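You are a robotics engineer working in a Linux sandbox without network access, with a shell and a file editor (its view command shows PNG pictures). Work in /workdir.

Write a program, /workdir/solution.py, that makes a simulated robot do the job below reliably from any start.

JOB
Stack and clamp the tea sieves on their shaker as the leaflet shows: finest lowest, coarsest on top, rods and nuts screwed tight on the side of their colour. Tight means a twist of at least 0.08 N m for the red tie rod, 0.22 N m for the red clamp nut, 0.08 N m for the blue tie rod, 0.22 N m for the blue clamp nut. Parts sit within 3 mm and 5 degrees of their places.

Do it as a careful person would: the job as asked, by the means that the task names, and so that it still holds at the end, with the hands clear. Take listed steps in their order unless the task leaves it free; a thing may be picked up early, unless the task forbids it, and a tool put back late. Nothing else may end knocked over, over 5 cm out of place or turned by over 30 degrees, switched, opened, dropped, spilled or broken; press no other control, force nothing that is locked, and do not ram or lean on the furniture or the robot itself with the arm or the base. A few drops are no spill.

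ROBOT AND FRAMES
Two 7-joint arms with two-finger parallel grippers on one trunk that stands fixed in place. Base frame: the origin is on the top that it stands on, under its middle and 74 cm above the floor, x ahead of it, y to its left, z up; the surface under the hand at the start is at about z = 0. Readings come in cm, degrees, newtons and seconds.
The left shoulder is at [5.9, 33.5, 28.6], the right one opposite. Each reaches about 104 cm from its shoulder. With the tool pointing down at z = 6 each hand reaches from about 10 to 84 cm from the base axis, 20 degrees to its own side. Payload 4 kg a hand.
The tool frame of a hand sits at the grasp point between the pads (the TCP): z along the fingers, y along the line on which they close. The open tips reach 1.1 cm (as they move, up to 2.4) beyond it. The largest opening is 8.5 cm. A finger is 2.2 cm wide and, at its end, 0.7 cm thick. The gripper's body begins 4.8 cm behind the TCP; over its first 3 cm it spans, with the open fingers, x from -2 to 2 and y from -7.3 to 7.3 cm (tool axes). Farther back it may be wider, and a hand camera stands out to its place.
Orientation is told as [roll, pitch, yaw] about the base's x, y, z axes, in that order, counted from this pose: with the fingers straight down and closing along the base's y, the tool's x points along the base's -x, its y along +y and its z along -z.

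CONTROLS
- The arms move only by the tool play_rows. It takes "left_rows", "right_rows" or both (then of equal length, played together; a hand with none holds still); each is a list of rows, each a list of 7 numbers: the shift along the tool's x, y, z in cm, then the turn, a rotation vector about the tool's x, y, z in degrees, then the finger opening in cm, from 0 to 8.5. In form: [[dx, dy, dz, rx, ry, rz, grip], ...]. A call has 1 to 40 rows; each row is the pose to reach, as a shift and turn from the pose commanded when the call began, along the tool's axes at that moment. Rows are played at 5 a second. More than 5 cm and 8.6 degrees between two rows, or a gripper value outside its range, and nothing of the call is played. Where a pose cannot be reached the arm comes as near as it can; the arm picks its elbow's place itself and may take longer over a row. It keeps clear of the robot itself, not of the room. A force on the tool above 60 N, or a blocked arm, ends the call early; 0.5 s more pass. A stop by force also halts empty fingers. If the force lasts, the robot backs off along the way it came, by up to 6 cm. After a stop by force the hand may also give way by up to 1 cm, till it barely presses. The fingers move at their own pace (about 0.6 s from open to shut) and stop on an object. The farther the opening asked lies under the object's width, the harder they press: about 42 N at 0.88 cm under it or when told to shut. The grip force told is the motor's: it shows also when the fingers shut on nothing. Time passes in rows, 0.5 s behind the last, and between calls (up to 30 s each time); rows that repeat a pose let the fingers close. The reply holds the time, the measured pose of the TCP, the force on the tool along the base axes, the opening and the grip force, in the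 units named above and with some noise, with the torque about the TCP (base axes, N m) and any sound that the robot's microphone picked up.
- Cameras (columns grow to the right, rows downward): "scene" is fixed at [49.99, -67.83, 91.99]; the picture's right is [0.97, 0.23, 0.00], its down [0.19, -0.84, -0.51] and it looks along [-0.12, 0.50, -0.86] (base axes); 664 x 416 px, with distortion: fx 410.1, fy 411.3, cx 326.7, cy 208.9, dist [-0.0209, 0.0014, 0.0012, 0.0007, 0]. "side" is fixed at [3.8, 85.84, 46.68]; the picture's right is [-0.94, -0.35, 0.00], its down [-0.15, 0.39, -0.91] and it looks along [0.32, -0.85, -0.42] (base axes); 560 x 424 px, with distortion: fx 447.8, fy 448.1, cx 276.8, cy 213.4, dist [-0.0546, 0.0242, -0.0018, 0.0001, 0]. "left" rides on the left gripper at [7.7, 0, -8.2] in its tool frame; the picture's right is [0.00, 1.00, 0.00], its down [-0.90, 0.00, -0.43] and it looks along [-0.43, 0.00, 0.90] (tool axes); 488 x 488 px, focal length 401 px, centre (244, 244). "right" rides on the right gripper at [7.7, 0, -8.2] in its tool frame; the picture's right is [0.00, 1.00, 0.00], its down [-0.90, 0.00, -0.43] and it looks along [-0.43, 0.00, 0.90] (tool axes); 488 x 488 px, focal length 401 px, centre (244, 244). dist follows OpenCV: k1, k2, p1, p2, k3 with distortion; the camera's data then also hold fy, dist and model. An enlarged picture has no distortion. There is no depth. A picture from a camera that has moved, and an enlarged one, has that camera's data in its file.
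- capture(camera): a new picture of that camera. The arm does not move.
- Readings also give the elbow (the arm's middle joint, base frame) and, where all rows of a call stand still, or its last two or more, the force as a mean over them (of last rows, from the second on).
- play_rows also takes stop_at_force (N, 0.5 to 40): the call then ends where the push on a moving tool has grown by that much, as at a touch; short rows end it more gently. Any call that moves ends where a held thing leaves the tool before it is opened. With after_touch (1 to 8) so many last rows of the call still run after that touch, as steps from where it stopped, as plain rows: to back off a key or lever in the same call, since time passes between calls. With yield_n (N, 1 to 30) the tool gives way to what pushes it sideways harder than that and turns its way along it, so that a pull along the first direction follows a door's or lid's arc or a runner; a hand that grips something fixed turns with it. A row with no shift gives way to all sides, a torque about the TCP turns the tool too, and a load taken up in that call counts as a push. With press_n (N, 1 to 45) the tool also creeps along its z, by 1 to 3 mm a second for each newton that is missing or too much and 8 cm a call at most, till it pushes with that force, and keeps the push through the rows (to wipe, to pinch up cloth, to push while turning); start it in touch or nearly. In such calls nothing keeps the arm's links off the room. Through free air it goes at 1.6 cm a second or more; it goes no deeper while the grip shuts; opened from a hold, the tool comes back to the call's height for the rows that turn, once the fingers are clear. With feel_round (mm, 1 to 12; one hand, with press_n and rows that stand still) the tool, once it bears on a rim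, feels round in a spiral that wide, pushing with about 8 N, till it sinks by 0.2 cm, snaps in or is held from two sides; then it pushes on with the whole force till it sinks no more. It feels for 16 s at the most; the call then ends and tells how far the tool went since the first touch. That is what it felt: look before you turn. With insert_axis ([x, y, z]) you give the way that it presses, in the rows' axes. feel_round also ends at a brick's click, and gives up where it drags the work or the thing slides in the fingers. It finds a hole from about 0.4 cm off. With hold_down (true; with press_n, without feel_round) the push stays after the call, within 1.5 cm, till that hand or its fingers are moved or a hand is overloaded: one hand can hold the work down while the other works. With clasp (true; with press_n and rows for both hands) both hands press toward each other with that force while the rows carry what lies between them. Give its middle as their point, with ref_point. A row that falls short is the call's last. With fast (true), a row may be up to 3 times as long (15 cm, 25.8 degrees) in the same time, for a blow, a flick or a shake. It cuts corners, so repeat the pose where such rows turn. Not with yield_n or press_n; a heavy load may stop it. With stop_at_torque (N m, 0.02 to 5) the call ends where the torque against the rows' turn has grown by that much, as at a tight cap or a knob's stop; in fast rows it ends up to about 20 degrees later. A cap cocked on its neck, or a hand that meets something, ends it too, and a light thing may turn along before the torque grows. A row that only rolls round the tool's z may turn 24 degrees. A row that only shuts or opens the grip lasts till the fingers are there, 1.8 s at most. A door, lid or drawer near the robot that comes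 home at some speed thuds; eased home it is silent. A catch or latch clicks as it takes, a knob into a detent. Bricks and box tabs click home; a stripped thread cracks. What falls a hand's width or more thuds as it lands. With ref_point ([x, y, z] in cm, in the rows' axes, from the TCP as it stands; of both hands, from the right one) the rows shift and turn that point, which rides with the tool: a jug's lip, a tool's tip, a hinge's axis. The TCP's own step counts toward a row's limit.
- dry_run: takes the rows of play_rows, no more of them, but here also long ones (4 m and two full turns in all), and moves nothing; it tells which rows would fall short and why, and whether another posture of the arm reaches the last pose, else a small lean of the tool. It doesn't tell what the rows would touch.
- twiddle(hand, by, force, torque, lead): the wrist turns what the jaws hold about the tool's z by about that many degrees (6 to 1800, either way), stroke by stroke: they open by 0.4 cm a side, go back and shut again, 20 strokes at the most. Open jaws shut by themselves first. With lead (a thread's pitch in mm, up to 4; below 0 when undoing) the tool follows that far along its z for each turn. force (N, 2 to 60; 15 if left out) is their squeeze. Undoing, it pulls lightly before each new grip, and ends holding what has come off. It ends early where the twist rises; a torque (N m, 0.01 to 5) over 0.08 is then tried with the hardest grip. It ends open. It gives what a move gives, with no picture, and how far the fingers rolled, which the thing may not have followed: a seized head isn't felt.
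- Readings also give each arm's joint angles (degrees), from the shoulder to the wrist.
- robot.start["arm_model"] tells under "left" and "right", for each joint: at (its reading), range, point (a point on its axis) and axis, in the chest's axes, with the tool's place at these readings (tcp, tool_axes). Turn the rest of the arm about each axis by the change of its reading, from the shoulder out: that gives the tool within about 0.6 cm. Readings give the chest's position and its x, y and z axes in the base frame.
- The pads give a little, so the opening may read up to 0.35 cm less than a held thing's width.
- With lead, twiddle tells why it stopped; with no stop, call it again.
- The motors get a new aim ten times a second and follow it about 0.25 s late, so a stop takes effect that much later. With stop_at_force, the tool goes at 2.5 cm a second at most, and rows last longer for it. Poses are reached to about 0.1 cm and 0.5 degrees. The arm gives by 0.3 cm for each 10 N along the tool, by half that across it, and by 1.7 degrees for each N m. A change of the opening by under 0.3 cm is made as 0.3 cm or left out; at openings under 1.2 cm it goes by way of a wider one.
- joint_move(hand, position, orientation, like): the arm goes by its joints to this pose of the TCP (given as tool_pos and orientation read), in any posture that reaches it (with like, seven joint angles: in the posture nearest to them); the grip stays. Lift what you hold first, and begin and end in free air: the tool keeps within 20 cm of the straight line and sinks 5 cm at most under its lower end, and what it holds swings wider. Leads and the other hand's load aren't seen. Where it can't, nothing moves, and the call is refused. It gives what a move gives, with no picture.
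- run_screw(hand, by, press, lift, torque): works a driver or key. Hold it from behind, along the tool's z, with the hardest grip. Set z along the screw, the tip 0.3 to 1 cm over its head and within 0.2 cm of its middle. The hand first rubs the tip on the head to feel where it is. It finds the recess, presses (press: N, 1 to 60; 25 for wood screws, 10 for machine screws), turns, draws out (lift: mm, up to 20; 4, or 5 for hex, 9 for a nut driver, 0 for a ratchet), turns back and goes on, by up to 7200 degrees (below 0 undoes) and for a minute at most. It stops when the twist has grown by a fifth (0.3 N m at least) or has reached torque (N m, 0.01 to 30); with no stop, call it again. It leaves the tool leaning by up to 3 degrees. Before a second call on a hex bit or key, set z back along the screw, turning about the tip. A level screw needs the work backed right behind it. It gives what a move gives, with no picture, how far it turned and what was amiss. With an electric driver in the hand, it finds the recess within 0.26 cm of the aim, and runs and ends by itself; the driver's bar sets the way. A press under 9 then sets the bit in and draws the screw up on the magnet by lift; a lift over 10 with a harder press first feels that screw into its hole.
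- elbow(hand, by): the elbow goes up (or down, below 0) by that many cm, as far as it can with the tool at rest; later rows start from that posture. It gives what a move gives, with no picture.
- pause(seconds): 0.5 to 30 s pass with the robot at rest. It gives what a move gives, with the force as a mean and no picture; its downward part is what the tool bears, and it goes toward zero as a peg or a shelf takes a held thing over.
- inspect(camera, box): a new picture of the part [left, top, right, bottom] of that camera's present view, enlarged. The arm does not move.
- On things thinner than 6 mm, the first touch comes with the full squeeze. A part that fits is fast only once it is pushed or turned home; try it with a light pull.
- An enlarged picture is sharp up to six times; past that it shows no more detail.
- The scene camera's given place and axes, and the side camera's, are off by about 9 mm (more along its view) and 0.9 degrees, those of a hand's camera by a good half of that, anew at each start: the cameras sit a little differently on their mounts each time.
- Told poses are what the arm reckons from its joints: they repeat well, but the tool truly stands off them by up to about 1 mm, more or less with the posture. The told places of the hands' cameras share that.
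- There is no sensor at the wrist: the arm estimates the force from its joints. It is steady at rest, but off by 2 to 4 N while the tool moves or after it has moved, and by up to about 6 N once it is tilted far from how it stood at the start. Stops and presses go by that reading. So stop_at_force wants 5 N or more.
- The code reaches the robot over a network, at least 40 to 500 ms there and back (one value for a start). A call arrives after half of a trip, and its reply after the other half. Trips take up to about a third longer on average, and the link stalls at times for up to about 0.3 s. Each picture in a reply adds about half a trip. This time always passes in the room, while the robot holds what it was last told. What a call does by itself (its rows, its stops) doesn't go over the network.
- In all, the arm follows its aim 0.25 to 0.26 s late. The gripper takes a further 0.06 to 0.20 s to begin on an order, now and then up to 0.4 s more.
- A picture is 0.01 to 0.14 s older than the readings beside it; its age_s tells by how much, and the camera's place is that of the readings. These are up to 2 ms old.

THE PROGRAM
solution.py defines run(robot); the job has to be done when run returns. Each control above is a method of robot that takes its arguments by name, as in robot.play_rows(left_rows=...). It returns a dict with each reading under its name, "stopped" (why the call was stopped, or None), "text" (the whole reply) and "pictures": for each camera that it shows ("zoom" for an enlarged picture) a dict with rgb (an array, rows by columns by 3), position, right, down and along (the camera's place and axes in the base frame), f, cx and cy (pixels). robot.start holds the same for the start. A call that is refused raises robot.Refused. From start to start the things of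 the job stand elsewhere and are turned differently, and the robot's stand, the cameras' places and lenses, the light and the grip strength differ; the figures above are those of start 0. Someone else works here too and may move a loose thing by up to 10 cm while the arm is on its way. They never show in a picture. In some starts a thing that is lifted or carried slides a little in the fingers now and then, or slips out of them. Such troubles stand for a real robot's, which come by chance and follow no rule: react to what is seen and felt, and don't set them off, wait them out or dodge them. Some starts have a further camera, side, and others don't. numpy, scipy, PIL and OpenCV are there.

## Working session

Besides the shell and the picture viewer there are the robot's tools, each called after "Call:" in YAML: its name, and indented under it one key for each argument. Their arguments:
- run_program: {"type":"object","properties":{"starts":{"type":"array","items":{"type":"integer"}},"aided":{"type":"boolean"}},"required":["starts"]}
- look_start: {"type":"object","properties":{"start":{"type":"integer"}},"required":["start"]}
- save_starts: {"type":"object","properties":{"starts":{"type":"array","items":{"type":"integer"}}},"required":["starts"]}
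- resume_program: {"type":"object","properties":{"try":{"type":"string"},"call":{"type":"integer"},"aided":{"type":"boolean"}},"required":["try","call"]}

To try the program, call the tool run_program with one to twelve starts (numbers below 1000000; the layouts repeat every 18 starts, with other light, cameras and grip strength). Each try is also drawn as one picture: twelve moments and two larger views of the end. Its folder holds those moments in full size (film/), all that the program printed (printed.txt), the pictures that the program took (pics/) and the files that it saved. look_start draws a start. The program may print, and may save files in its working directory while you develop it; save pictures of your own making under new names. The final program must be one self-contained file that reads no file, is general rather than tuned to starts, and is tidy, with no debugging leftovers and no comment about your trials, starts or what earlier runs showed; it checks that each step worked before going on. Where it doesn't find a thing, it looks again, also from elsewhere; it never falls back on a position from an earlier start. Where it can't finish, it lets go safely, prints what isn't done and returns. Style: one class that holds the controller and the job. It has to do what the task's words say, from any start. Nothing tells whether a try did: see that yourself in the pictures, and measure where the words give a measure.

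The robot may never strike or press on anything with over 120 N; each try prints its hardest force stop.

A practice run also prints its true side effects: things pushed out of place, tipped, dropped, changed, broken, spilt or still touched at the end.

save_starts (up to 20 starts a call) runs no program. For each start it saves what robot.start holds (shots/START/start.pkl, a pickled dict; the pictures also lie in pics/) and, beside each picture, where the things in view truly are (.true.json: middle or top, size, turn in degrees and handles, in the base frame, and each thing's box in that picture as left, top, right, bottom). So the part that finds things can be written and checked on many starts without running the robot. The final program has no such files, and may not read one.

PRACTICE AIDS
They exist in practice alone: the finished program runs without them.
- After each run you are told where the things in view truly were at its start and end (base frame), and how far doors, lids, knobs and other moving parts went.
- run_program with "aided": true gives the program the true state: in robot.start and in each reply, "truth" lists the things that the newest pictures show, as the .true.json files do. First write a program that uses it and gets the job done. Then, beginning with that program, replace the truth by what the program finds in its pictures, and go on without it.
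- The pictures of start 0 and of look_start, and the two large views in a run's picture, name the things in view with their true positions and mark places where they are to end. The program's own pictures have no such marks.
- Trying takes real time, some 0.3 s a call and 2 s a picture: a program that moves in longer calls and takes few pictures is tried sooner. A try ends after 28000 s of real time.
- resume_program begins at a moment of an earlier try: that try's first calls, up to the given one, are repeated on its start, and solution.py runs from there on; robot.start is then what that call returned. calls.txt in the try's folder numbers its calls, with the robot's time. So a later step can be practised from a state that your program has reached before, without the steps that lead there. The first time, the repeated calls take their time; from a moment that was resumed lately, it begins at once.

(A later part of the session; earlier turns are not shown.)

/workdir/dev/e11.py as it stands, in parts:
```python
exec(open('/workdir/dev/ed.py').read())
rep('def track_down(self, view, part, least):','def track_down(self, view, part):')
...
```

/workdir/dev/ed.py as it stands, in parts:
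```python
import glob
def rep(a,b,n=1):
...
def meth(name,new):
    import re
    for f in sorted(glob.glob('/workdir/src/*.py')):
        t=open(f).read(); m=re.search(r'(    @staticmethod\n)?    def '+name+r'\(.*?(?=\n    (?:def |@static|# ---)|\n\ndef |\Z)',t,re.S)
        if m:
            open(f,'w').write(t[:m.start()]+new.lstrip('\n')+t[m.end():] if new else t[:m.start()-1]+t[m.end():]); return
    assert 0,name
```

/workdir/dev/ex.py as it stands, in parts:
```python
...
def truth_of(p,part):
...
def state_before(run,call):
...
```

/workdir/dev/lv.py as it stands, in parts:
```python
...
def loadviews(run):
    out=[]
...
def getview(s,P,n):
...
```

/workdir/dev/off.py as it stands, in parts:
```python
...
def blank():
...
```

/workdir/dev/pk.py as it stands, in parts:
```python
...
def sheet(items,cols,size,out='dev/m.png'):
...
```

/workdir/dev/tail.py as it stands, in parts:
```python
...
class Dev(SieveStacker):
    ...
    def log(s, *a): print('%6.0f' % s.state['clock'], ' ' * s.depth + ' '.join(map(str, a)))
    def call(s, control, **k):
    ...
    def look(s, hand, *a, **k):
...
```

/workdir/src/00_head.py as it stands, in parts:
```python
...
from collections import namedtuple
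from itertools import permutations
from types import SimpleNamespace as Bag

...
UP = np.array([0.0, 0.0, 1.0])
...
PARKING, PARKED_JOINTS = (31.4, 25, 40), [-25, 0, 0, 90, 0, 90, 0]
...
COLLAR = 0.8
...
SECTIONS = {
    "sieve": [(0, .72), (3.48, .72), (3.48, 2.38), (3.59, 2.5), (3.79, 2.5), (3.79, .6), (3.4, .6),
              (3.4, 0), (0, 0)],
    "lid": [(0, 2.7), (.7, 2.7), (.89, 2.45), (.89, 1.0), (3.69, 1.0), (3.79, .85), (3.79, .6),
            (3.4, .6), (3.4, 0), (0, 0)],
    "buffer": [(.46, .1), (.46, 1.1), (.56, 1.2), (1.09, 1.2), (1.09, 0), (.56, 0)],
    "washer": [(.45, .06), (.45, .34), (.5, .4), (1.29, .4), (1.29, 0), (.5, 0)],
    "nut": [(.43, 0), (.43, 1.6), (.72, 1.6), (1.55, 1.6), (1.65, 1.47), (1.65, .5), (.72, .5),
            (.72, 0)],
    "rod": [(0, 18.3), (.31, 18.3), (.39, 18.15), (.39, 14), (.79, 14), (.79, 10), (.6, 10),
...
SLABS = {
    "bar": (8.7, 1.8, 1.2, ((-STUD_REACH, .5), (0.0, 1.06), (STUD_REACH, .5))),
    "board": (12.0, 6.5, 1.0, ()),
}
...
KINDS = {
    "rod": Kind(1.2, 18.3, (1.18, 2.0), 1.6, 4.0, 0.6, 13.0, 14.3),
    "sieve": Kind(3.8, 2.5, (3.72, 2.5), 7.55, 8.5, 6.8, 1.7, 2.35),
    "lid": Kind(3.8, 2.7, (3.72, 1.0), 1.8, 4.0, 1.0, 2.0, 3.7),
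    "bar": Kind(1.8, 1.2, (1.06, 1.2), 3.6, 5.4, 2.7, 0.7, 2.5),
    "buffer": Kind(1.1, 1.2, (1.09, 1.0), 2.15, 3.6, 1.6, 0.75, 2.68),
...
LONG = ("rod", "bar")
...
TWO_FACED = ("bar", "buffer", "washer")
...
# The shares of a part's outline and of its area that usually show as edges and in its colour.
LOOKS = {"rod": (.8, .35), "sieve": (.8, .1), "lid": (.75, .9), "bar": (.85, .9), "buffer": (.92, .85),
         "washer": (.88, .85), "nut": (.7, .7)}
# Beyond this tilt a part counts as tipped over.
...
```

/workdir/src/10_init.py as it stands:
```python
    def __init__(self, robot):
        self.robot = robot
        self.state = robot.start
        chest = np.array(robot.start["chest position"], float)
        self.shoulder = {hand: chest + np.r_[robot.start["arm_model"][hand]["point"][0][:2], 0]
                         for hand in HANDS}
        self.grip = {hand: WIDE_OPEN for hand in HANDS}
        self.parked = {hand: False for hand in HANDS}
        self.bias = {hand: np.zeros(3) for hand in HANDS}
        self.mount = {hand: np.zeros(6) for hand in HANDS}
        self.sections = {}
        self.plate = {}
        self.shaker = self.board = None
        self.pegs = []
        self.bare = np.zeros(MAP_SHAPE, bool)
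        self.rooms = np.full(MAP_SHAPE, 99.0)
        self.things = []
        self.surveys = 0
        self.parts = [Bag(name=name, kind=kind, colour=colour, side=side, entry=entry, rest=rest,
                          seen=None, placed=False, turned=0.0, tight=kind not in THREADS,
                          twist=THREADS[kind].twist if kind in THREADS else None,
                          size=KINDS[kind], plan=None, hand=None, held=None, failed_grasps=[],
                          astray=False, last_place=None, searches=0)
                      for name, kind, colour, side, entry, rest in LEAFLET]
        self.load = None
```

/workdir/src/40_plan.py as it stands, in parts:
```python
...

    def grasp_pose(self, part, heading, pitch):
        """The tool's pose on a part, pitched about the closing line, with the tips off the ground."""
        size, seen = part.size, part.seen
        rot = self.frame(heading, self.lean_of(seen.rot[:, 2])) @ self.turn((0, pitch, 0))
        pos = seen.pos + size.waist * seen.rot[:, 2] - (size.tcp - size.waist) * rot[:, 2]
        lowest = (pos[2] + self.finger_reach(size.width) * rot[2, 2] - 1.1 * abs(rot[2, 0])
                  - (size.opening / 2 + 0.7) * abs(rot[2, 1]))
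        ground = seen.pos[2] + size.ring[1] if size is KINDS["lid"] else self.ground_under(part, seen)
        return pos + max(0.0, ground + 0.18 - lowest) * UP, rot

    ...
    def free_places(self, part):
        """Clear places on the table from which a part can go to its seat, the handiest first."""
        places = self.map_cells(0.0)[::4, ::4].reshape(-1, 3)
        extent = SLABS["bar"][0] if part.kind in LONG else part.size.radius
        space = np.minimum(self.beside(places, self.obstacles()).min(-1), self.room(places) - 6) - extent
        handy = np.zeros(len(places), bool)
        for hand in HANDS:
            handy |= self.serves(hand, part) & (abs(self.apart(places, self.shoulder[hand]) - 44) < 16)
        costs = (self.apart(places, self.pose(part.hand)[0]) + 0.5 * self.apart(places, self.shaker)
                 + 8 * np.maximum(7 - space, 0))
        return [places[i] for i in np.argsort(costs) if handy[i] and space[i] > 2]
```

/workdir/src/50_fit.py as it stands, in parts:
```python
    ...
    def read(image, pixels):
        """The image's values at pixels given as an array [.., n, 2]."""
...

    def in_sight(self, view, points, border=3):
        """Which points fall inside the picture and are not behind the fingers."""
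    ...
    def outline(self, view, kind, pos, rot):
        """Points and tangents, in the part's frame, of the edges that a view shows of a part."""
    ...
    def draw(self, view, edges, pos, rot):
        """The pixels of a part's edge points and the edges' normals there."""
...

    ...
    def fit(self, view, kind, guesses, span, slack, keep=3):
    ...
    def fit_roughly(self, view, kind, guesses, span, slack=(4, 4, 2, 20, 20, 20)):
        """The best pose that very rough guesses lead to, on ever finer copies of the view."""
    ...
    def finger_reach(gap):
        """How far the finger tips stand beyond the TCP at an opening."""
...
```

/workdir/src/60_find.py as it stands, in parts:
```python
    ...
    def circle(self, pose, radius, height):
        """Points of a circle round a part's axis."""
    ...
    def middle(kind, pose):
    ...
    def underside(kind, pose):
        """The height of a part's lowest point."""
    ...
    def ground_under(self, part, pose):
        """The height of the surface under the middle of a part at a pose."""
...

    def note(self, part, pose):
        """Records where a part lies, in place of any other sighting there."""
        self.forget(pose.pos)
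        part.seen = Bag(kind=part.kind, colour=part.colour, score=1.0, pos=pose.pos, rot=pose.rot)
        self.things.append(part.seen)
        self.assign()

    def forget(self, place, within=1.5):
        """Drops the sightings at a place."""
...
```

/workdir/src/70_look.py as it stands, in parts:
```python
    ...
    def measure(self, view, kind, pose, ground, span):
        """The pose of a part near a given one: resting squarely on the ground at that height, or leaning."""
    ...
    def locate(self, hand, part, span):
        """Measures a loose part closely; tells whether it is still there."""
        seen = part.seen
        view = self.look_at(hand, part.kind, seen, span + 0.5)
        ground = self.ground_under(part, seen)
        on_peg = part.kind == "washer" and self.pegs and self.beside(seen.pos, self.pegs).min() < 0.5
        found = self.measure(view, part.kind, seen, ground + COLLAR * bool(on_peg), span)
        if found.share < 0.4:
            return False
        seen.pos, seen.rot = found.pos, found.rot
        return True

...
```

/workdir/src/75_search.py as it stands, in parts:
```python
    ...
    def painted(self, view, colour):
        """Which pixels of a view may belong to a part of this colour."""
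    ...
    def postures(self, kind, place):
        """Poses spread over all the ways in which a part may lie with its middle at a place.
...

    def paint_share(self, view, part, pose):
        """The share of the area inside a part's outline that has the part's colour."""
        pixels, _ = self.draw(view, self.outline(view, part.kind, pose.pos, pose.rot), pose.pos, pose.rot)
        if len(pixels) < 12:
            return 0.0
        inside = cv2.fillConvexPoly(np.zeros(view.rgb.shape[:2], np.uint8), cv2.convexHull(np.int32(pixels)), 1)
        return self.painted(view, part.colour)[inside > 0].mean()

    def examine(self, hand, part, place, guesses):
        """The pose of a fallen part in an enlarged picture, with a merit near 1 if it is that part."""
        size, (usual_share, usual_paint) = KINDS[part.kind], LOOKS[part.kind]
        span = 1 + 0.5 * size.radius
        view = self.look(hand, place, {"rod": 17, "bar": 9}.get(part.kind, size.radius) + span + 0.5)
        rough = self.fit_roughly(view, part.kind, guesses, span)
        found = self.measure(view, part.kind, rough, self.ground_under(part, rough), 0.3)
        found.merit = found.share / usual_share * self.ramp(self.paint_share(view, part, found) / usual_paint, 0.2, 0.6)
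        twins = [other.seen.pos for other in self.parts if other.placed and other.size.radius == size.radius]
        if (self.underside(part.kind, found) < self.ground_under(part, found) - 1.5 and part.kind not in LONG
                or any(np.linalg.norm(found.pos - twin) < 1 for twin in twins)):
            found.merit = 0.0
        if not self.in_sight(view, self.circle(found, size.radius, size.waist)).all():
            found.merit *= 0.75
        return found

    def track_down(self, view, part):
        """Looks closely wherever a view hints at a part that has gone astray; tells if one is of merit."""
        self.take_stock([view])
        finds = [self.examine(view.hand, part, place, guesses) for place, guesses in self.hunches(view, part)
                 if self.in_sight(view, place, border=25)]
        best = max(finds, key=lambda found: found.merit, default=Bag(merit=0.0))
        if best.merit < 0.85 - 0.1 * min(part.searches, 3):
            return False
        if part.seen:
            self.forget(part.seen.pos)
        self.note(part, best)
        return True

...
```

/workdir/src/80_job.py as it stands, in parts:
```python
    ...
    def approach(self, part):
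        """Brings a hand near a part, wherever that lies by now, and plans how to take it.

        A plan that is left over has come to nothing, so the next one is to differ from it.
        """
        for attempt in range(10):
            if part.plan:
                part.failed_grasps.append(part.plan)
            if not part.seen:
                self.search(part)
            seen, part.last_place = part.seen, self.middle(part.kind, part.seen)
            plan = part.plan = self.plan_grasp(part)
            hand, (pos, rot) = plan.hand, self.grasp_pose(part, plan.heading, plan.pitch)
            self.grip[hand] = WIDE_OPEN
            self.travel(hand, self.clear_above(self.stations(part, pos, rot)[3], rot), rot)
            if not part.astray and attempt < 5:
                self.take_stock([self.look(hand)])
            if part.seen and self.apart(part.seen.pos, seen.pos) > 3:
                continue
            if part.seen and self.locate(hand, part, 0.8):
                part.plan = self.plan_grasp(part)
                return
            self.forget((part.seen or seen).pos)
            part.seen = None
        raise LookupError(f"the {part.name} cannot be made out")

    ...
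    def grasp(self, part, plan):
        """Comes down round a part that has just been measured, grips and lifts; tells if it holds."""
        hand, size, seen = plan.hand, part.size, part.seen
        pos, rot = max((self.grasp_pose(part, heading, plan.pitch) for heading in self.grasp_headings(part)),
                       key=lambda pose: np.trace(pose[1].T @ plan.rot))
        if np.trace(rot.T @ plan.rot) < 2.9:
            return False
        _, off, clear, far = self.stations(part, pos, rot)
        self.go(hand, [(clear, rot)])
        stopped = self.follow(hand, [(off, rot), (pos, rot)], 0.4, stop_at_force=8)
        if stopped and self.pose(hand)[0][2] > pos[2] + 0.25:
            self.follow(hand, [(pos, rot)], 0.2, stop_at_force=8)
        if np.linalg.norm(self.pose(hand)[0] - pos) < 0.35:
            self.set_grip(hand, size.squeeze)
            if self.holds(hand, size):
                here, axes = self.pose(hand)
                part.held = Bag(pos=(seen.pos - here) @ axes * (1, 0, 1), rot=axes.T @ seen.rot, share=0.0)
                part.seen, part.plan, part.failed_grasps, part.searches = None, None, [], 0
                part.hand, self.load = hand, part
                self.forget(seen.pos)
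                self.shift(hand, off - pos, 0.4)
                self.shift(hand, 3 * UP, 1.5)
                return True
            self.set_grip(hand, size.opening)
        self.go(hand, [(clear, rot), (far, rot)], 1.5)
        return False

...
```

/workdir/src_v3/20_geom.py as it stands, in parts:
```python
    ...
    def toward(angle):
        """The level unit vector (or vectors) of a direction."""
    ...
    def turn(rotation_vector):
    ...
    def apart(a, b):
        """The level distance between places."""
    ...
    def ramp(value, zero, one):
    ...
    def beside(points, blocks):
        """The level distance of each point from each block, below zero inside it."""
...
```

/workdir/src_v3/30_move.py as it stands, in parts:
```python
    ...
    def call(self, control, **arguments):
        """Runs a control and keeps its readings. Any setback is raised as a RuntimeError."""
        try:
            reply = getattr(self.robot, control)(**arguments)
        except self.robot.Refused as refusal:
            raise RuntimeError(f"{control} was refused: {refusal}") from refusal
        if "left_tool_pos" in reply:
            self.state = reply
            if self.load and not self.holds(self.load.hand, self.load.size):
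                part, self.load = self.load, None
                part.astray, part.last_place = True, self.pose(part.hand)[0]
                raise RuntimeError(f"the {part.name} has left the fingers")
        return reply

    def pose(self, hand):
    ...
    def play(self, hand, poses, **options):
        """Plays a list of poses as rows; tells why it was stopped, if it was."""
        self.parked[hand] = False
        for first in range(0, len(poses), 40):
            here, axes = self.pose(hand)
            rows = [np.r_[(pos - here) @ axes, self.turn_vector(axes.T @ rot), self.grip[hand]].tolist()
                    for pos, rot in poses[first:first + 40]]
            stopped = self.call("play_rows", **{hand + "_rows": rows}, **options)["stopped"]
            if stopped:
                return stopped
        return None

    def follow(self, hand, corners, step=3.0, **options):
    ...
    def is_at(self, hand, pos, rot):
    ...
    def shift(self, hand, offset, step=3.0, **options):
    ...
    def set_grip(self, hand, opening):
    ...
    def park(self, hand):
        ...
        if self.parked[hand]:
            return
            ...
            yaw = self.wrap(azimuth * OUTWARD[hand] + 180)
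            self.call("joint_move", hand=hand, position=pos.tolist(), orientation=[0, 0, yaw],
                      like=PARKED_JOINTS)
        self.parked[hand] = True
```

View /workdir/dev/m.png

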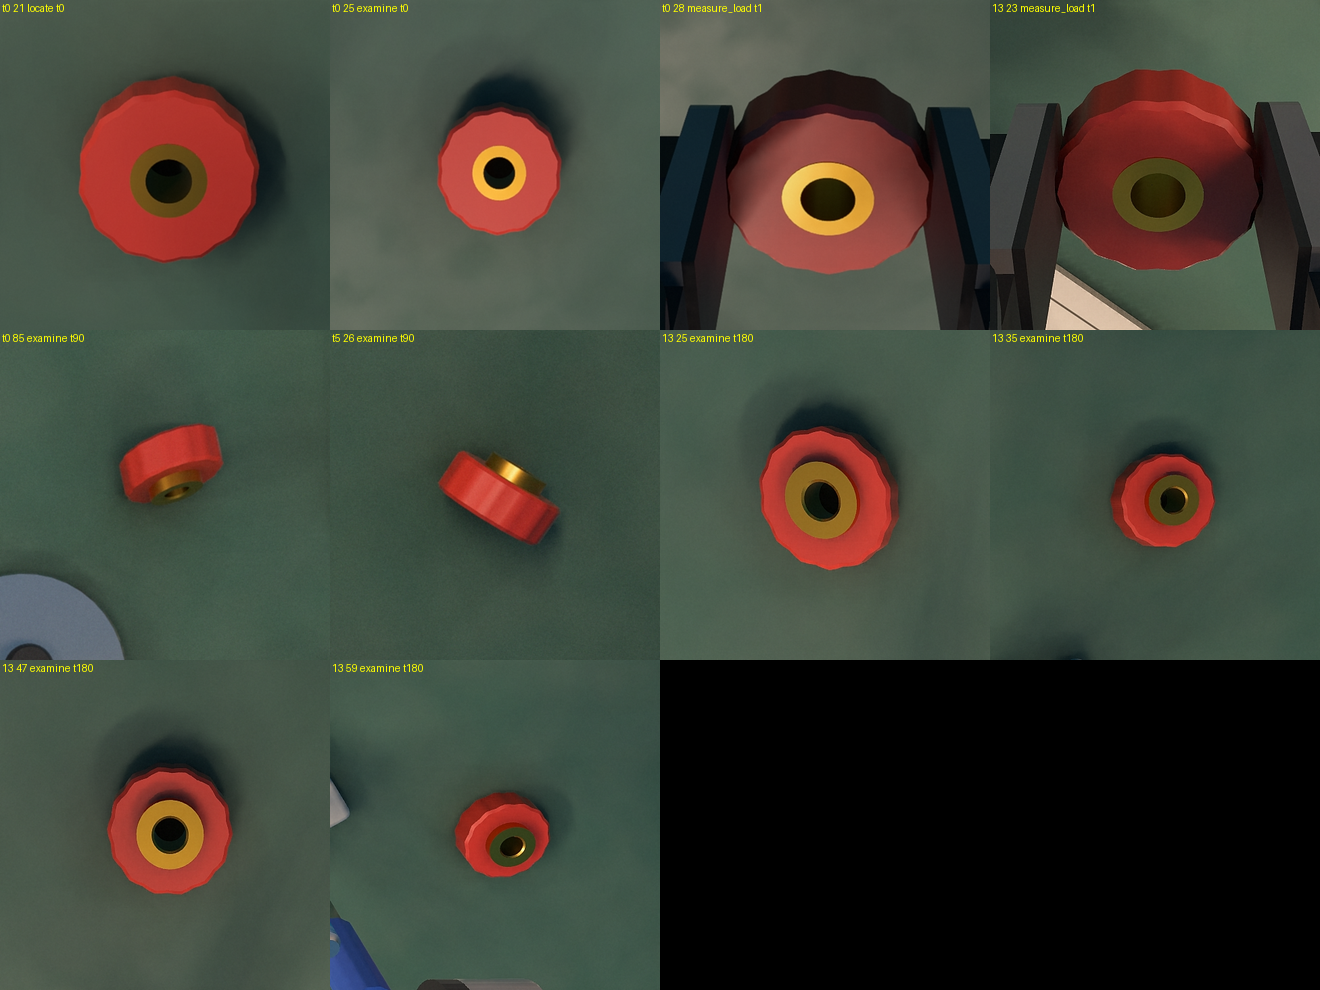

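```bash
cd /workdir && grep -h -B4 -m1 "^Setback.*out of reach" runs/022_start{5,9}/log.txt | cut -c1-260; cat > dev/t.py <<'E'
exec(open('/workdir/dev/ex.py').read())
kind=sys.argv[1]; cases=[]; cnt={}
for run in sorted(glob.glob('runs/022*'))+['runs/021_start3']:
    P=loadviews(run); s=blank()
    for n,p in enumerate(P):
        if p['part'].startswith(kind) and p['args'] and p['tag'] in('locate','measure_load','examine','seated'):
            part=next(q for q in s.parts if q.name==p['part']); T=[t for t in truth_of(p,part) if np.linalg.norm(t['centre']-p['args'][0])<2]
            if not T: continue
            T=T[0]; key=(run,p['tag'],round(T['tilt']/90),T['centre'][2]>1); cnt[key]=cnt.get(key,0)+1
            if cnt[key]>(2 if p['tag']=='examine' else 1): continue
            v=getview(s,P,n); c=np.array(T['centre'])
            g=[(c-KINDS[kind].height/2*r[:,2],r) for r in [s.turn((T['tilt'] if kind=='nut' else T['tilt']%180)*s.toward(a)) for a in (range(0,360,6) if 5<T['tilt']<175 else [0])]]
            f=s.fit(v,kind,g,.4,(1,1,.05,3,3,3)); cases.append((v,f.pos,f.rot,key[1][:3]+str(T['tilt'])+'^'*key[3]))
if kind=='nut':
    x=np.array([.43,.72,1.55,1.65,1.47,.62,1.55,.5,.9,.45]); st=[.02,.02,.03,.03,.04,.04,.03,.04,.02,.02]
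    def model(x): return [(x[9],0),(x[0],.1),(x[0],1.6),(x[1],1.6),(x[2],1.6),(x[3],x[4]),(x[3],x[5]),(x[6],x[7]),(x[8],x[7]),(x[8],0)]
if kind=='washer':
    x=np.array([.45,.06,.34,.5,1.29]); st=[.02,.03,.03,.02,.015]
    def model(x): return [(x[0],x[1]),(x[0],x[2]),(x[3],.4),(x[4],.4),(x[4],0),(x[3],0)]
def score(x):
    if x is not None: SECTIONS[kind]=model(x)
    s.sections={}
    return np.array([s.fit(v,kind,[(pos,rot)],.2,(1,1,.05,2,2,2)).share for v,pos,rot,_ in cases])
old=score(None); b=score(x).mean()
for it in range(3):
    for i in range(len(x)):
        for d in (1,-1):
            y=x.copy(); y[i]+=d*st[i]; c=score(y).mean()
            if c>b+.002: x,b=y,c; break
print(kind,x,old.mean(),b)
print(' '.join('%s:%.2f>%.2f'%(c[3],o,n) for c,o,n in sorted(zip(cases,old,score(x)),key=lambda z:z[0][3])))
E
(python3 dev/t.py nut > /tmp/n.txt &  python3 dev/t.py washer; wait; cat /tmp/n.txt)
```

```text
   236 search nut of the red rod -> None
   236 plan_grasp nut of the red rod -> <hand=left heading=324.92 pitch=-75 rot=h-35 t15.0 cost=47.45 gap=-2.42>
   256 ! 114 left hand out of reach, approached as far as the arm can: row 21 (row 21: the arm would meet the other arm; short by 1.8 cm and 1.0 degrees) [72.9, 53.9, -23.5, 50.6, 32.1, 71.0, -60.6] [ 21.63 -34.39  17.62]
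   283 ! 118 left hand out of reach, approached as far as the arm can: row 21 (row 21: the arm would meet the other arm; short by 1.8 cm and 1.0 degrees) [72.4, 54.1, -24.7, 50.6, 33.2, 71.2, -61.1] [ 21.7  -34.32  17.56]
Setback: the left hand did not get to its place (out of reach)
--
   496 search nut of the red rod -> None
   496 plan_grasp nut of the red rod -> <hand=left heading=3.27 pitch=-95 rot=h3 t2.0 cost=35.69 gap=0.89>
   502 ! 214 left hand out of reach, approached as far as the arm can: row 9 (row 9: joint 6 at its end (1 is at the shoulder); short by 1.4 cm and 1.0 degrees) [-4.5, 57.2, 23.6, 9.5, -21.3, 115.3, 7.0] [69.17 40.17 32.79]
   511 ! 216 left hand out of reach, approached as far as the arm can: row 17 (row 17: joint 6 at its end (1 is at the shoulder); short by 0.5 cm and 0.0 degrees) [-8.7, 58.1, 23.9, 7.7, -21.9, 116.6, 7.2] [68.44 44.44 32.64]
Setback: the left hand did not get to its place (out of reach)
washer [0.45 0.06 0.34 0.5  1.3 ] 0.8441823 0.85252446
exa0:0.49>0.56 exa0:0.65>0.66 exa0:0.55>0.57 exa0:0.75>0.74 exa180^:0.91>0.91 exa180^:0.91>0.91 loc0:0.87>0.84 loc0:0.92>0.92 loc0^:0.96>0.95 loc0^:0.92>0.93 loc0^:0.86>0.86 loc0^:0.89>0.91 loc180^:0.96>0.97 mea1^:0.96>0.97 mea1^:0.95>0.98 mea2^:0.95>0.95
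nut [0.43 0.72 1.58 1.68 1.47 0.54 1.55 0.42 0.9  0.49] 0.5715792 0.6933696
exa0:0.63>0.69 exa0:0.70>0.73 exa0:0.60>0.66 exa0:0.60>0.69 exa0:0.53>0.66 exa180:0.45>0.73 exa180:0.43>0.75 exa180:0.34>0.65 exa180:0.44>0.67 exa90^:0.37>0.59 exa90^:0.43>0.57 exa90^:0.48>0.58 exa90^:0.51>0.57 loc0:0.65>0.69 loc0:0.68>0.69 loc0:0.67>0.72 loc0:0.66>0.69 loc0:0.69>0.76 loc180:0.49>0.76 loc180:0.42>0.67 mea179^:0.45>0.69 mea180^:0.48>0.74 mea1^:0.75>0.73 mea1^:0.76>0.78 mea1^:0.76>0.72 mea1^:0.71>0.75 mea1^:0.77>0.76
```

```bash
cd /workdir && cat > dev/e12.py <<'E'
exec(open('/workdir/dev/ed.py').read())
rep('''    "nut": [(.43, 0), (.43, 1.6), (.72, 1.6), (1.55, 1.6), (1.65, 1.47), (1.65, .5), (.72, .5),
            (.72, 0)],''','''    "nut": [(.49, 0), (.43, .1), (.43, 1.6), (.72, 1.6), (1.57, 1.6), (1.67, 1.47), (1.67, .54),
            (1.56, .42), (.9, .42), (.9, 0)],''')
rep('(1.29, .4), (1.29, 0), (.5, 0)]','(1.3, .4), (1.3, 0), (.5, 0)]')
E
python3 dev/e12.py; cat > dev/t.py <<'E'
exec(open('/workdir/dev/ex.py').read())
out=[]
for run in sorted(glob.glob('runs/02[12]*'))[int(sys.argv[1])::2]:
    P=loadviews(run); cnt={}
    for n,p in enumerate(P):
        if p['tag']!='examine' or 'nut of the blue' in p['part'] or 'tie' in p['part']: continue
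        m=p['args'][0]; key=(p['part'],tuple((m[:2]/6).round()))
        cnt[key]=cnt.get(key,0)+1
        if cnt[key]>4: continue
        s=state_before(run,p['call']); part=next(q for q in s.parts if q.name==p['part']); v=getview(s,P,n)
        r=s.fit_roughly(v,part.kind,s.postures(part.kind,m),1+.5*KINDS[part.kind].radius); f=s.measure(v,part.kind,r,s.ground_under(part,r),.3)
        T=min(truth_of(p,part),key=lambda t:np.linalg.norm(t['centre']-s.middle(part.kind,f)),default=dict(centre=UP*99,tilt=-1)); e=np.linalg.norm(T['centre']-s.middle(part.kind,f))
        out.append((run,n,part.kind,part.colour,vars(f),e,T['tilt'],np.linalg.norm(T['centre']-m),s.underside(part.kind,f)-s.ground_under(part,f)))
pickle.dump(out,open('/tmp/ex%s.pkl'%sys.argv[1],'wb'))
E
time (python3 dev/t.py 0 & python3 dev/t.py 1; wait); cat > dev/t2.py <<'E'
exec(open('/workdir/dev/ex.py').read())
R=pickle.load(open('/tmp/ex0.pkl','rb'))+pickle.load(open('/tmp/ex1.pkl','rb')); s=blank(); last=None; rows={}
for run,n,kind,colour,f,e,tilt,d,h in R:
    if run!=last: P=loadviews(run); last=run
    v=getview(s,P,n); f=Bag(**f)
    px,_=s.draw(v,s.outline(v,kind,f.pos,f.rot),f.pos,f.rot)
    if len(px)<12: continue
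    ins=cv2.fillConvexPoly(np.zeros(v.rgb.shape[:2],np.uint8),cv2.convexHull(np.int32(px)),1); sc=v.lens[0,0]/np.linalg.norm(f.pos-v.eye)
    dist=ndimage.distance_transform_edt(ins==0)/sc; pa=s.painted(v,colour)
    cls='true' if e<1 and (abs(s.tilt(f.rot)-tilt)<20 or kind in TWO_FACED and abs(180-s.tilt(f.rot)-tilt)<20) else 'near' if d<3 else 'false'
    rows.setdefault((kind,cls),[]).append((f.share,pa[ins>0].mean(),pa[(dist>.12)&(dist<.45)].mean(),h,run[-2:]+':%d'%n+(' %d/%d'%(s.tilt(f.rot),tilt))))
for k in sorted(rows):
    if k[0] in('nut','washer','buffer') or k[1]=='near':
        r=sorted([x for x in rows[k] if k[1]!='false' or x[1]>.3 and x[0]>.5],key=lambda x:x[0]*(1 if k[1]=='true' else -1))
        print(k,len(rows[k]),' | '.join(('%.2f %.2f %.2f %.1f'%x[:4]).replace('0.','.')+(' '+x[4] if k[1]=='near' else '') for x in r[:22]))
E
python3 dev/t2.py
```

```text
('buffer', 'false') 141 .97 .71 .24 1.6 | .83 .85 .26 -4.7 | .80 .37 .16 14.1 | .80 .62 .53 3.0 | .78 .47 .22 .0 | .74 .99 .65 -.0 | .73 .87 .25 -.0 | .72 .49 .28 1.2 | .70 .89 .67 -.6 | .69 .45 .28 2.2 | .68 .76 .52 -1.3 | .66 .46 .44 .3 | .65 .51 .18 3.2 | .64 .42 .53 1.1 | .63 .92 .62 -.1 | .63 .46 .32 -.3 | .62 .96 .63 .4 | .62 .57 .58 .3 | .61 .82 .48 -.7 | .61 .94 .63 -.7 | .60 .94 .62 -.1 | .59 .95 .64 -.8
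('buffer', 'true') 12 .81 .98 .56 .0 | .86 .85 .00 .0 | .89 .93 .04 .0 | .90 .90 .00 .0 | .91 .90 .00 .0 | .92 .93 .00 .0 | .92 .88 .00 .0 | .92 .86 .00 .0 | .93 .97 .10 .0 | .93 1.00 .92 .0 | .96 .89 .05 .0 | .97 .89 .05 .0
('nut', 'false') 54 .75 .31 .16 .7 | .74 .60 .64 -3.0 | .73 .60 .64 -3.0 | .69 .50 .49 -4.7 | .65 .74 .23 3.9 | .64 .69 .21 2.3 | .64 .71 .56 1.3 | .61 .57 .47 -3.8 | .61 .65 .12 -.0 | .61 .99 .49 3.9 | .60 .78 .27 .1 | .60 .91 .37 -.0 | .58 .61 .55 1.6 | .58 .97 .61 -6.7 | .57 .97 .61 -7.1 | .56 .64 .49 -.5 | .56 .60 .44 -9.7 | .55 .79 .21 2.6 | .55 .67 .35 -1.5 | .53 .78 .20 2.7 | .53 .75 .44 -.0
('nut', 'near') 1 .58 .73 .00 2.0 t5:26 92/90
('nut', 'true') 27 .49 .81 .23 .0 | .53 .75 .00 .0 | .54 .78 .00 .0 | .56 .81 .20 .0 | .58 .78 .00 .0 | .62 .83 .00 .0 | .62 .83 .00 .0 | .63 .84 .00 -.0 | .64 .78 .00 .0 | .66 .70 .00 .0 | .67 .67 .00 .0 | .68 .81 .00 .0 | .69 .72 .00 .0 | .71 .72 .00 .0 | .71 .81 .00 .0 | .72 .72 .00 .0 | .72 .72 .00 .0 | .72 .69 .00 .0 | .73 .71 .00 .0 | .73 .70 .00 .0 | .74 .71 .00 .0 | .74 .69 .00 .0
('sieve', 'near') 1 .71 .10 .00 -.1 t3:78 164/0
('washer', 'false') 33 .62 .63 .10 1.6 | .61 .56 .22 15.8 | .53 .37 .06 -3.0
('washer', 'true') 12 .56 .87 .00 .0 | .57 .89 .00 .0 | .57 .87 .00 .0 | .67 .89 .00 .0 | .70 .89 .00 .0 | .72 .86 .00 .0 | .74 .87 .00 .0 | .75 .89 .00 -.0 | .89 .90 .00 .0 | .91 .90 .00 .0 | .92 .95 .00 .0 | .93 .94 .00 .0
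real	9m11.944s
user	18m7.546s
sys	0m7.922s
```

```bash
cd /workdir && cat > solution.py <<'E'
import numpy as np
def run(robot):
    s=robot.start; print(s['right_joint angles'], s['right_tool_pos'])
    P=[-25, 0, 0, 90, 0, 90, 0]
    def go(r,az,z,like):
        pos=[6+r*np.cos(np.radians(az)),-33+r*np.sin(np.radians(az)),z]
        try:
            k=dict(like=like) if like else {}
            a=robot.joint_move(hand='right',position=[float(x) for x in pos],orientation=[0,0,(az+360)%360-180],**k); print(r,az,z,like,'ok',a['right_joint angles']); return a['right_joint angles'][5]>0
        except robot.Refused as e: print(r,az,z,like,str(e)[:40])
    for c in ((40,-25,40,P),(45,0,45,P),(50,0,35,P),(55,0,45,P),(31,-25,50,P),(40,0,55,P),(60,0,35,P),(31.4,-25,40,None)):
        if go(*c): break
    go(31.4,-25,40,P)
E
sed -n '/^89[5-9]\|^90[0-1]/p' runs/022_start13/joints.txt; awk '$1>640 && $1<899' runs/022_start13/joints.txt | awk -F'[][,]' '{s=($7<0); if (s!=p) print; p=s}'
```

```text
895 play_ r [2.8, 32.8, 46.5, 134.7, -49.2, 31.3, -6.1] [ 31. -48.   5.]
896 play_ r [8.2, 28.8, 53.2, 133.2, -41.0, 36.1, -13.3] [ 31. -48.   8.]
899 play_ r [-56.5, 37.3, -64.5, 144.9, -75.6, -36.3, 49.0] [ 39. -39.   9.]
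900 play_ r [-90.6, 29.6, -106.1, 87.7, -151.0, -100.1, 143.0] [ 34. -46.  40.]
```

Call:
resume_program:
  try: "022_start13"
  call: 900

```text
start 13: the program ran to its end; ended at 2191 s after 9 calls; force stops 0; side effects: sv washer is still touched; picture: runs/023_start13/film.png
truly, at the start (base frame, cm): steel receiver pan middle [53.4, -5.6, 1.3], turned 156.0 degrees; purple test sieve middle [28.9, 4.6, 1.3], turned -30.0 degrees; blue test sieve middle [18.4, -20.3, 1.3], turned -64.0 degrees; green test sieve middle [33.8, 18.6, 1.3], turned 87.0 degrees; yellow test sieve middle [19.3, -9.4, 1.3], turned -4.0 degrees; orange test sieve middle [36.8, -7.4, 1.3], turned -46.0 degrees; red test sieve middle [14.6, 11.5, 1.3], turned 135.0 degrees; sieve lid middle [55.6, 10.6, 1.4], turned 18.0 degrees; clamp bar middle [20.7, -70.2, 0.6], turned -155.0 degrees; rubber buffer middle [20.8, -42.0, 0.6], turned 65.0 degrees; brass washer middle [30.6, -42.2, 2.0], turned -85.0 degrees; rubber buffer middle [36.4, -49.0, 1.6], turned 119.0 degrees; brass washer middle [31.2, -48.1, 2.0], turned -85.0 degrees; red tie rod middle [38.7, -53.5, 10.1], turned -85.0 degrees; blue tie rod middle [39.2, -59.5, 10.1], turned -85.0 degrees; red clamp nut middle [50.0, -35.5, 0.8], turned 58.0 degrees
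truly, at the end (base frame, cm): steel receiver pan middle [53.4, -5.6, 1.3], turned 156.0 degrees; purple test sieve middle [28.9, 4.6, 1.3], turned -30.0 degrees; blue test sieve middle [18.4, -20.3, 1.3], turned -64.0 degrees; green test sieve middle [33.8, 18.6, 1.3], turned 87.0 degrees; yellow test sieve middle [19.3, -9.4, 1.3], turned -4.0 degrees; orange test sieve middle [36.8, -7.4, 1.3], turned -46.0 degrees; red test sieve middle [14.6, 11.5, 1.3], turned 135.0 degrees; sieve lid middle [55.6, 10.6, 1.4], turned 18.0 degrees; clamp bar middle [20.7, -70.2, 0.6], turned -155.0 degrees; rubber buffer middle [34.2, -16.4, 5.6], turned -142.0 degrees; brass washer middle [30.6, -42.2, 2.0], turned -85.0 degrees; rubber buffer middle [44.1, 3.0, 0.6], turned 151.0 degrees; brass washer middle [34.5, -46.2, 38.0], turned -24.0 degrees; red tie rod middle [38.7, -53.5, 10.1], turned -85.0 degrees; blue tie rod middle [39.2, -59.5, 10.1], turned -85.0 degrees; red clamp nut middle [47.8, -24.5, 0.8], turned -55.0 degrees
[-90.6, 29.6, -106.1, 87.7, -151.0, -100.1, 143.0] [34.48, -46.2, 40.21]
40 -25 40 [-25, 0, 0, 90, 0, 90, 0] it found no way there; nothing moved
45 0 45 [-25, 0, 0, 90, 0, 90, 0] it found no way there; nothing moved
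50 0 35 [-25, 0, 0, 90, 0, 90, 0] it found no way there; nothing moved
55 0 45 [-25, 0, 0, 90, 0, 90, 0] it found no way there; nothing moved
31 -25 50 [-25, 0, 0, 90, 0, 90, 0] it found no way there; nothing moved
40 0 55 [-25, 0, 0, 90, 0, 90, 0] it found no way there; nothing moved
60 0 35 [-25, 0, 0, 90, 0, 90, 0] it found no way there; nothing moved
31.4 -25 40 None ok [-89.6, 31.7, -108.0, 88.2, -149.3, -100.8, 140.1]
31.4 -25 40 [-25, 0, 0, 90, 0, 90, 0] it found no way there; nothing moved
```

```bash
cd /workdir && cat > dev/e13.py <<'E'
exec(open('/workdir/dev/ed.py').read())
rep('''"washer": (.88, .85), "nut": (.7, .7)}''','''"washer": (.7, .85), "nut": (.65, .7)}''')
rep('''"rod": (.8, .35), "sieve": (.8, .1),''','''"rod": (.75, .35), "sieve": (.8, .08),''')
meth('paint_share','''    def merit(self, view, part, pose):
        """Near 1 if a fitted pose is truly the part: its colour fills the outline and ends there."""
        size, (usual_share, usual_paint) = KINDS[part.kind], LOOKS[part.kind]
        pixels, _ = self.draw(view, self.outline(view, part.kind, pose.pos, pose.rot), pose.pos, pose.rot)
        twins = [other.seen.pos for other in self.parts if other.placed and other.size.radius == size.radius]
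        if len(pixels) < 12 or any(np.linalg.norm(pose.pos - twin) < 1 for twin in twins):
            return 0.0
        outside = cv2.fillConvexPoly(np.ones(view.rgb.shape[:2], np.uint8), cv2.convexHull(np.int32(pixels)), 0)
        away = ndimage.distance_transform_edt(outside) * np.linalg.norm(pose.pos - view.eye) / view.lens[0, 0]
        painted = self.painted(view, part.colour)
        merit = pose.share / usual_share * self.ramp(painted[away == 0].mean() / usual_paint, 0.3, 0.8)
        merit *= 1 - min(1.5 * np.average(painted, weights=(abs(away - 0.3) < 0.17) + 1e-9), 0.35)
        hover = self.underside(part.kind, pose) - self.ground_under(part, pose)
        doubts = (part.kind not in LONG and hover < -1.5, size.radius < 2 and part.kind not in LONG and abs(hover) > 0.3,
                  not self.in_sight(view, self.circle(pose, size.radius, size.waist)).all())
        return merit * 0.8 ** sum(doubts)
''')
meth('examine','''    def examine(self, hand, part, place, guesses):
        """The pose of a fallen part in an enlarged picture, and its merit, which is less near a decoy."""
        radius = KINDS[part.kind].radius
        span = 1 + 0.5 * radius
        view = self.look(hand, place, {"rod": 17, "bar": 9}.get(part.kind, radius) + span + 0.5)
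        rough = self.fit_roughly(view, part.kind, guesses, span)
        found = self.measure(view, part.kind, rough, self.ground_under(part, rough), 0.3)
        found.merit = self.merit(view, part, found)
        found.merit *= 0.85 ** sum(self.apart(found.pos, decoy) < 3 for decoy in part.decoys)
        return found
''')
rep('best.merit < 0.85 - 0.1 * min(part.searches, 3)','best.merit < 0.8 - 0.1 * part.searches')
rep('last_place=None, searches=0)','last_place=None, searches=0, decoys=[])')
rep('''        ground = self.ground_under(part, seen)
        on_peg = part.kind == "washer" and self.pegs and self.beside(seen.pos, self.pegs).min() < 0.5
        found = self.measure(view, part.kind, seen, ground + COLLAR * bool(on_peg), span)
        if found.share < 0.4:
            return False
''','''        found = self.measure(view, part.kind, seen, self.ground_under(part, seen) + COLLAR * self.on_peg(part), span)
        if found.share < 0.4 or (part.astray and self.merit(view, part, found) < 0.5 - 0.08 * part.searches):
            return False
''')
rep('''    def note(self, part, pose):''','''    def on_peg(self, part):
        """Whether a part is a washer that waits on the collar of a peg."""
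        return part.kind == "washer" and any(self.apart(part.seen.pos, peg) < 0.8 for peg in self.pegs)

    def note(self, part, pose):''')
rep('''            self.forget((part.seen or seen).pos)
''','''            part.decoys.append(seen.pos)
            self.forget((part.seen or seen).pos)
''')
rep('''        if np.linalg.norm(self.pose(hand)[0] - pos) < 0.35:
            self.set_grip(hand, size.squeeze)
''','''        if np.linalg.norm(self.pose(hand)[0] - pos) < 0.35:
            if self.lies_flat(part):
                self.shift(hand, -0.8 * UP, 0.1, stop_at_force=6)
                self.shift(hand, 0.1 * UP)
            self.set_grip(hand, size.squeeze)
''')
rep('''    def grasp_pose(self, part, heading, pitch):''','''    def lies_flat(self, part):
        """Whether a part is so thin on its ground that the finger tips have to feel for that ground."""
        return part.kind == "washer" and part.seen.pos[2] < self.ground_under(part, part.seen) + COLLAR / 2

    def grasp_pose(self, part, heading, pitch):''')
rep('''        lowest = (pos[2] + self.finger_reach(size.width)''','''        if self.lies_flat(part):
            pos += np.clip(5 * rot[2, 0], -0.7, 0.7) * rot[:, 0]
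        lowest = (pos[2] + self.finger_reach(size.width)''')
rep('''            if stopped:
                return stopped
        return None
''','''            if stopped or not self.is_at(hand, *poses[first + len(rows) - 1]):
                return stopped
        return None
''')
rep('''            self.call("joint_move", hand=hand, position=pos.tolist(), orientation=[0, 0, yaw],
                      like=PARKED_JOINTS)
''','''            try:
                self.call("joint_move", hand=hand, position=pos.tolist(), orientation=[0, 0, yaw],
                          like=PARKED_JOINTS)
            except RuntimeError as setback:
                if not (setback.__cause__ and self.is_at(hand, pos, rot)):
                    raise
''')
rep('''extent = SLABS["bar"][0] if part.kind in LONG else part.size.radius''','''extent = {"bar": SLABS["bar"][0], "rod": 5}.get(part.kind, part.size.radius)''')
E
python3 dev/e13.py; grep -h -A12 TOSS runs/022*/log.txt | grep -E "TOSS|=====|TRUTH" | awk '/TOSS/{t=$NF; h=$(NF-1); n=0} /=====/{p=$3} /TRUTH/&&!n++{print p,h,int(t),$0}' | sed -E 's/ +[0-9]+ TRUTH//; s/\[[-0-9., ]*\], //g' | sort | tr '\n' ';'
```

```text
blue 20.62] 30 [(0)];blue 24.57] 26 [(0)];buffer 15.36] 0 [(0), (0)];buffer 16.78] 0 [(0), (0)];buffer 18.48] 0 [(0), (0)];buffer 19.53] 34 [(0), (0)];buffer 20.48] 0 [(0), (0)];buffer 20.64] 0 [(0), (0)];buffer 22.44] 26 [(0), (0)];buffer 22.52] 0 [(0), (0)];buffer 24.86] 38 [(0), (0)];buffer 25.32] 32 [(0), (90)];lid 17.24] 0 [(0)];lid 17.28] 23 [(0)];lid 19.9] 0 [(0)];lid 22.17] 0 [(0)];nut 14.12] 27 [(0)];nut 14.29] 0 [(180)];nut 15.77] 0 [(0)];nut 16.36] 25 [(90)];nut 16.85] 28 [(180)];nut 17.46] 0 [(180)];nut 17.68] 0 [(0)];nut 19.31] 36 [(0)];nut 20.41] 33 [(90)];nut 21.61] 0 [(180)];orange 16.97] 29 [(0)];orange 17.86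] 29 [(0)];red 35.67] 51 [(92)];washer 21.57] 0 [(0), (0)];washer 23.61] 0 [(0), (0)];
```

```bash
cd /workdir && cat > dev/e14.py <<'E'
exec(open('/workdir/dev/ed.py').read())
rep('''        """Runs a control and keeps its readings. Any setback is raised as a RuntimeError."""
        try:
            reply = getattr(self.robot, control)(**arguments)
        except self.robot.Refused as refusal:
            raise RuntimeError(f"{control} was refused: {refusal}") from refusal
''','''        """Runs a control, keeps its readings and checks that the load is still held."""
        reply = getattr(self.robot, control)(**arguments)
''')
rep('''            try:
                self.call("joint_move", hand=hand, position=pos.tolist(), orientation=[0, 0, yaw],
                          like=PARKED_JOINTS)
            except RuntimeError as setback:
                if not (setback.__cause__ and self.is_at(hand, pos, rot)):
                    raise
        self.parked[hand] = True''','''            with suppress(self.robot.Refused):
                self.call("joint_move", hand=hand, position=pos.tolist(), orientation=[0, 0, yaw],
                          like=PARKED_JOINTS)
        self.parked[hand] = self.is_at(hand, pos, rot)''')
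rep('from itertools import permutations\n','from contextlib import suppress\n')
rep('''    @staticmethod
    def persist(aim,''','''    def persist(self, aim,''')
rep('''            except RuntimeError as setback:
                print''','''            except (RuntimeError, self.robot.Refused) as setback:
                print''')
E
python3 dev/e14.py; cat > dev/t.py <<'E'
exec(open('/workdir/dev/ex.py').read())
ims=[]
for run in sorted(glob.glob('runs/022*')):
    P=loadviews(run); prev=set()
    for l in open(run+'/log.txt'):
        m=re.match(r'\s*\d+ stock \[(\d+)\]',l)
        if 'stock' in l:
            now=set(re.findall(r'(\S+):None',l)); new=[x for x in now-prev]; prev=now
            if m:
                n=int(m.group(1)); new=[x for x in new if x!=P[n]['part'].replace(' ','_')]
                if new: print(run[-2:],n,new,end='; '); ims.append(('%s %d %s'%(run[-2:],n,new),cv2.imdecode(P[n]['rgb'],1)))
sheet(ims[::max(1,len(ims)//8)][:8],4,400)
E
python3 dev/t.py
```

```text
t0 24 ['nut_of_the_blue_rod']; t0 46 ['nut_of_the_blue_rod']; t0 48 ['nut_of_the_blue_rod']; 13 24 ['red_tie_rod', 'nut_of_the_blue_rod']; 13 34 ['nut_of_the_blue_rod']; 13 46 ['nut_of_the_blue_rod']; 13 50 ['red_tie_rod', 'nut_of_the_blue_rod']; 13 58 ['blue_tie_rod']; 13 139 ['blue_tie_rod']; 13 190 ['blue_tie_rod']; 13 275 ['buffer_of_the_blue_rod']; 17 72 ['blue_sieve']; 17 141 ['red_tie_rod']; t5 56 ['orange_sieve']; t5 306 ['orange_sieve']; t5 313 ['nut_of_the_red_rod']; t9 73 ['washer_of_the_red_rod']; t9 250 ['red_tie_rod']; t9 257 ['washer_of_the_red_rod']; 
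```

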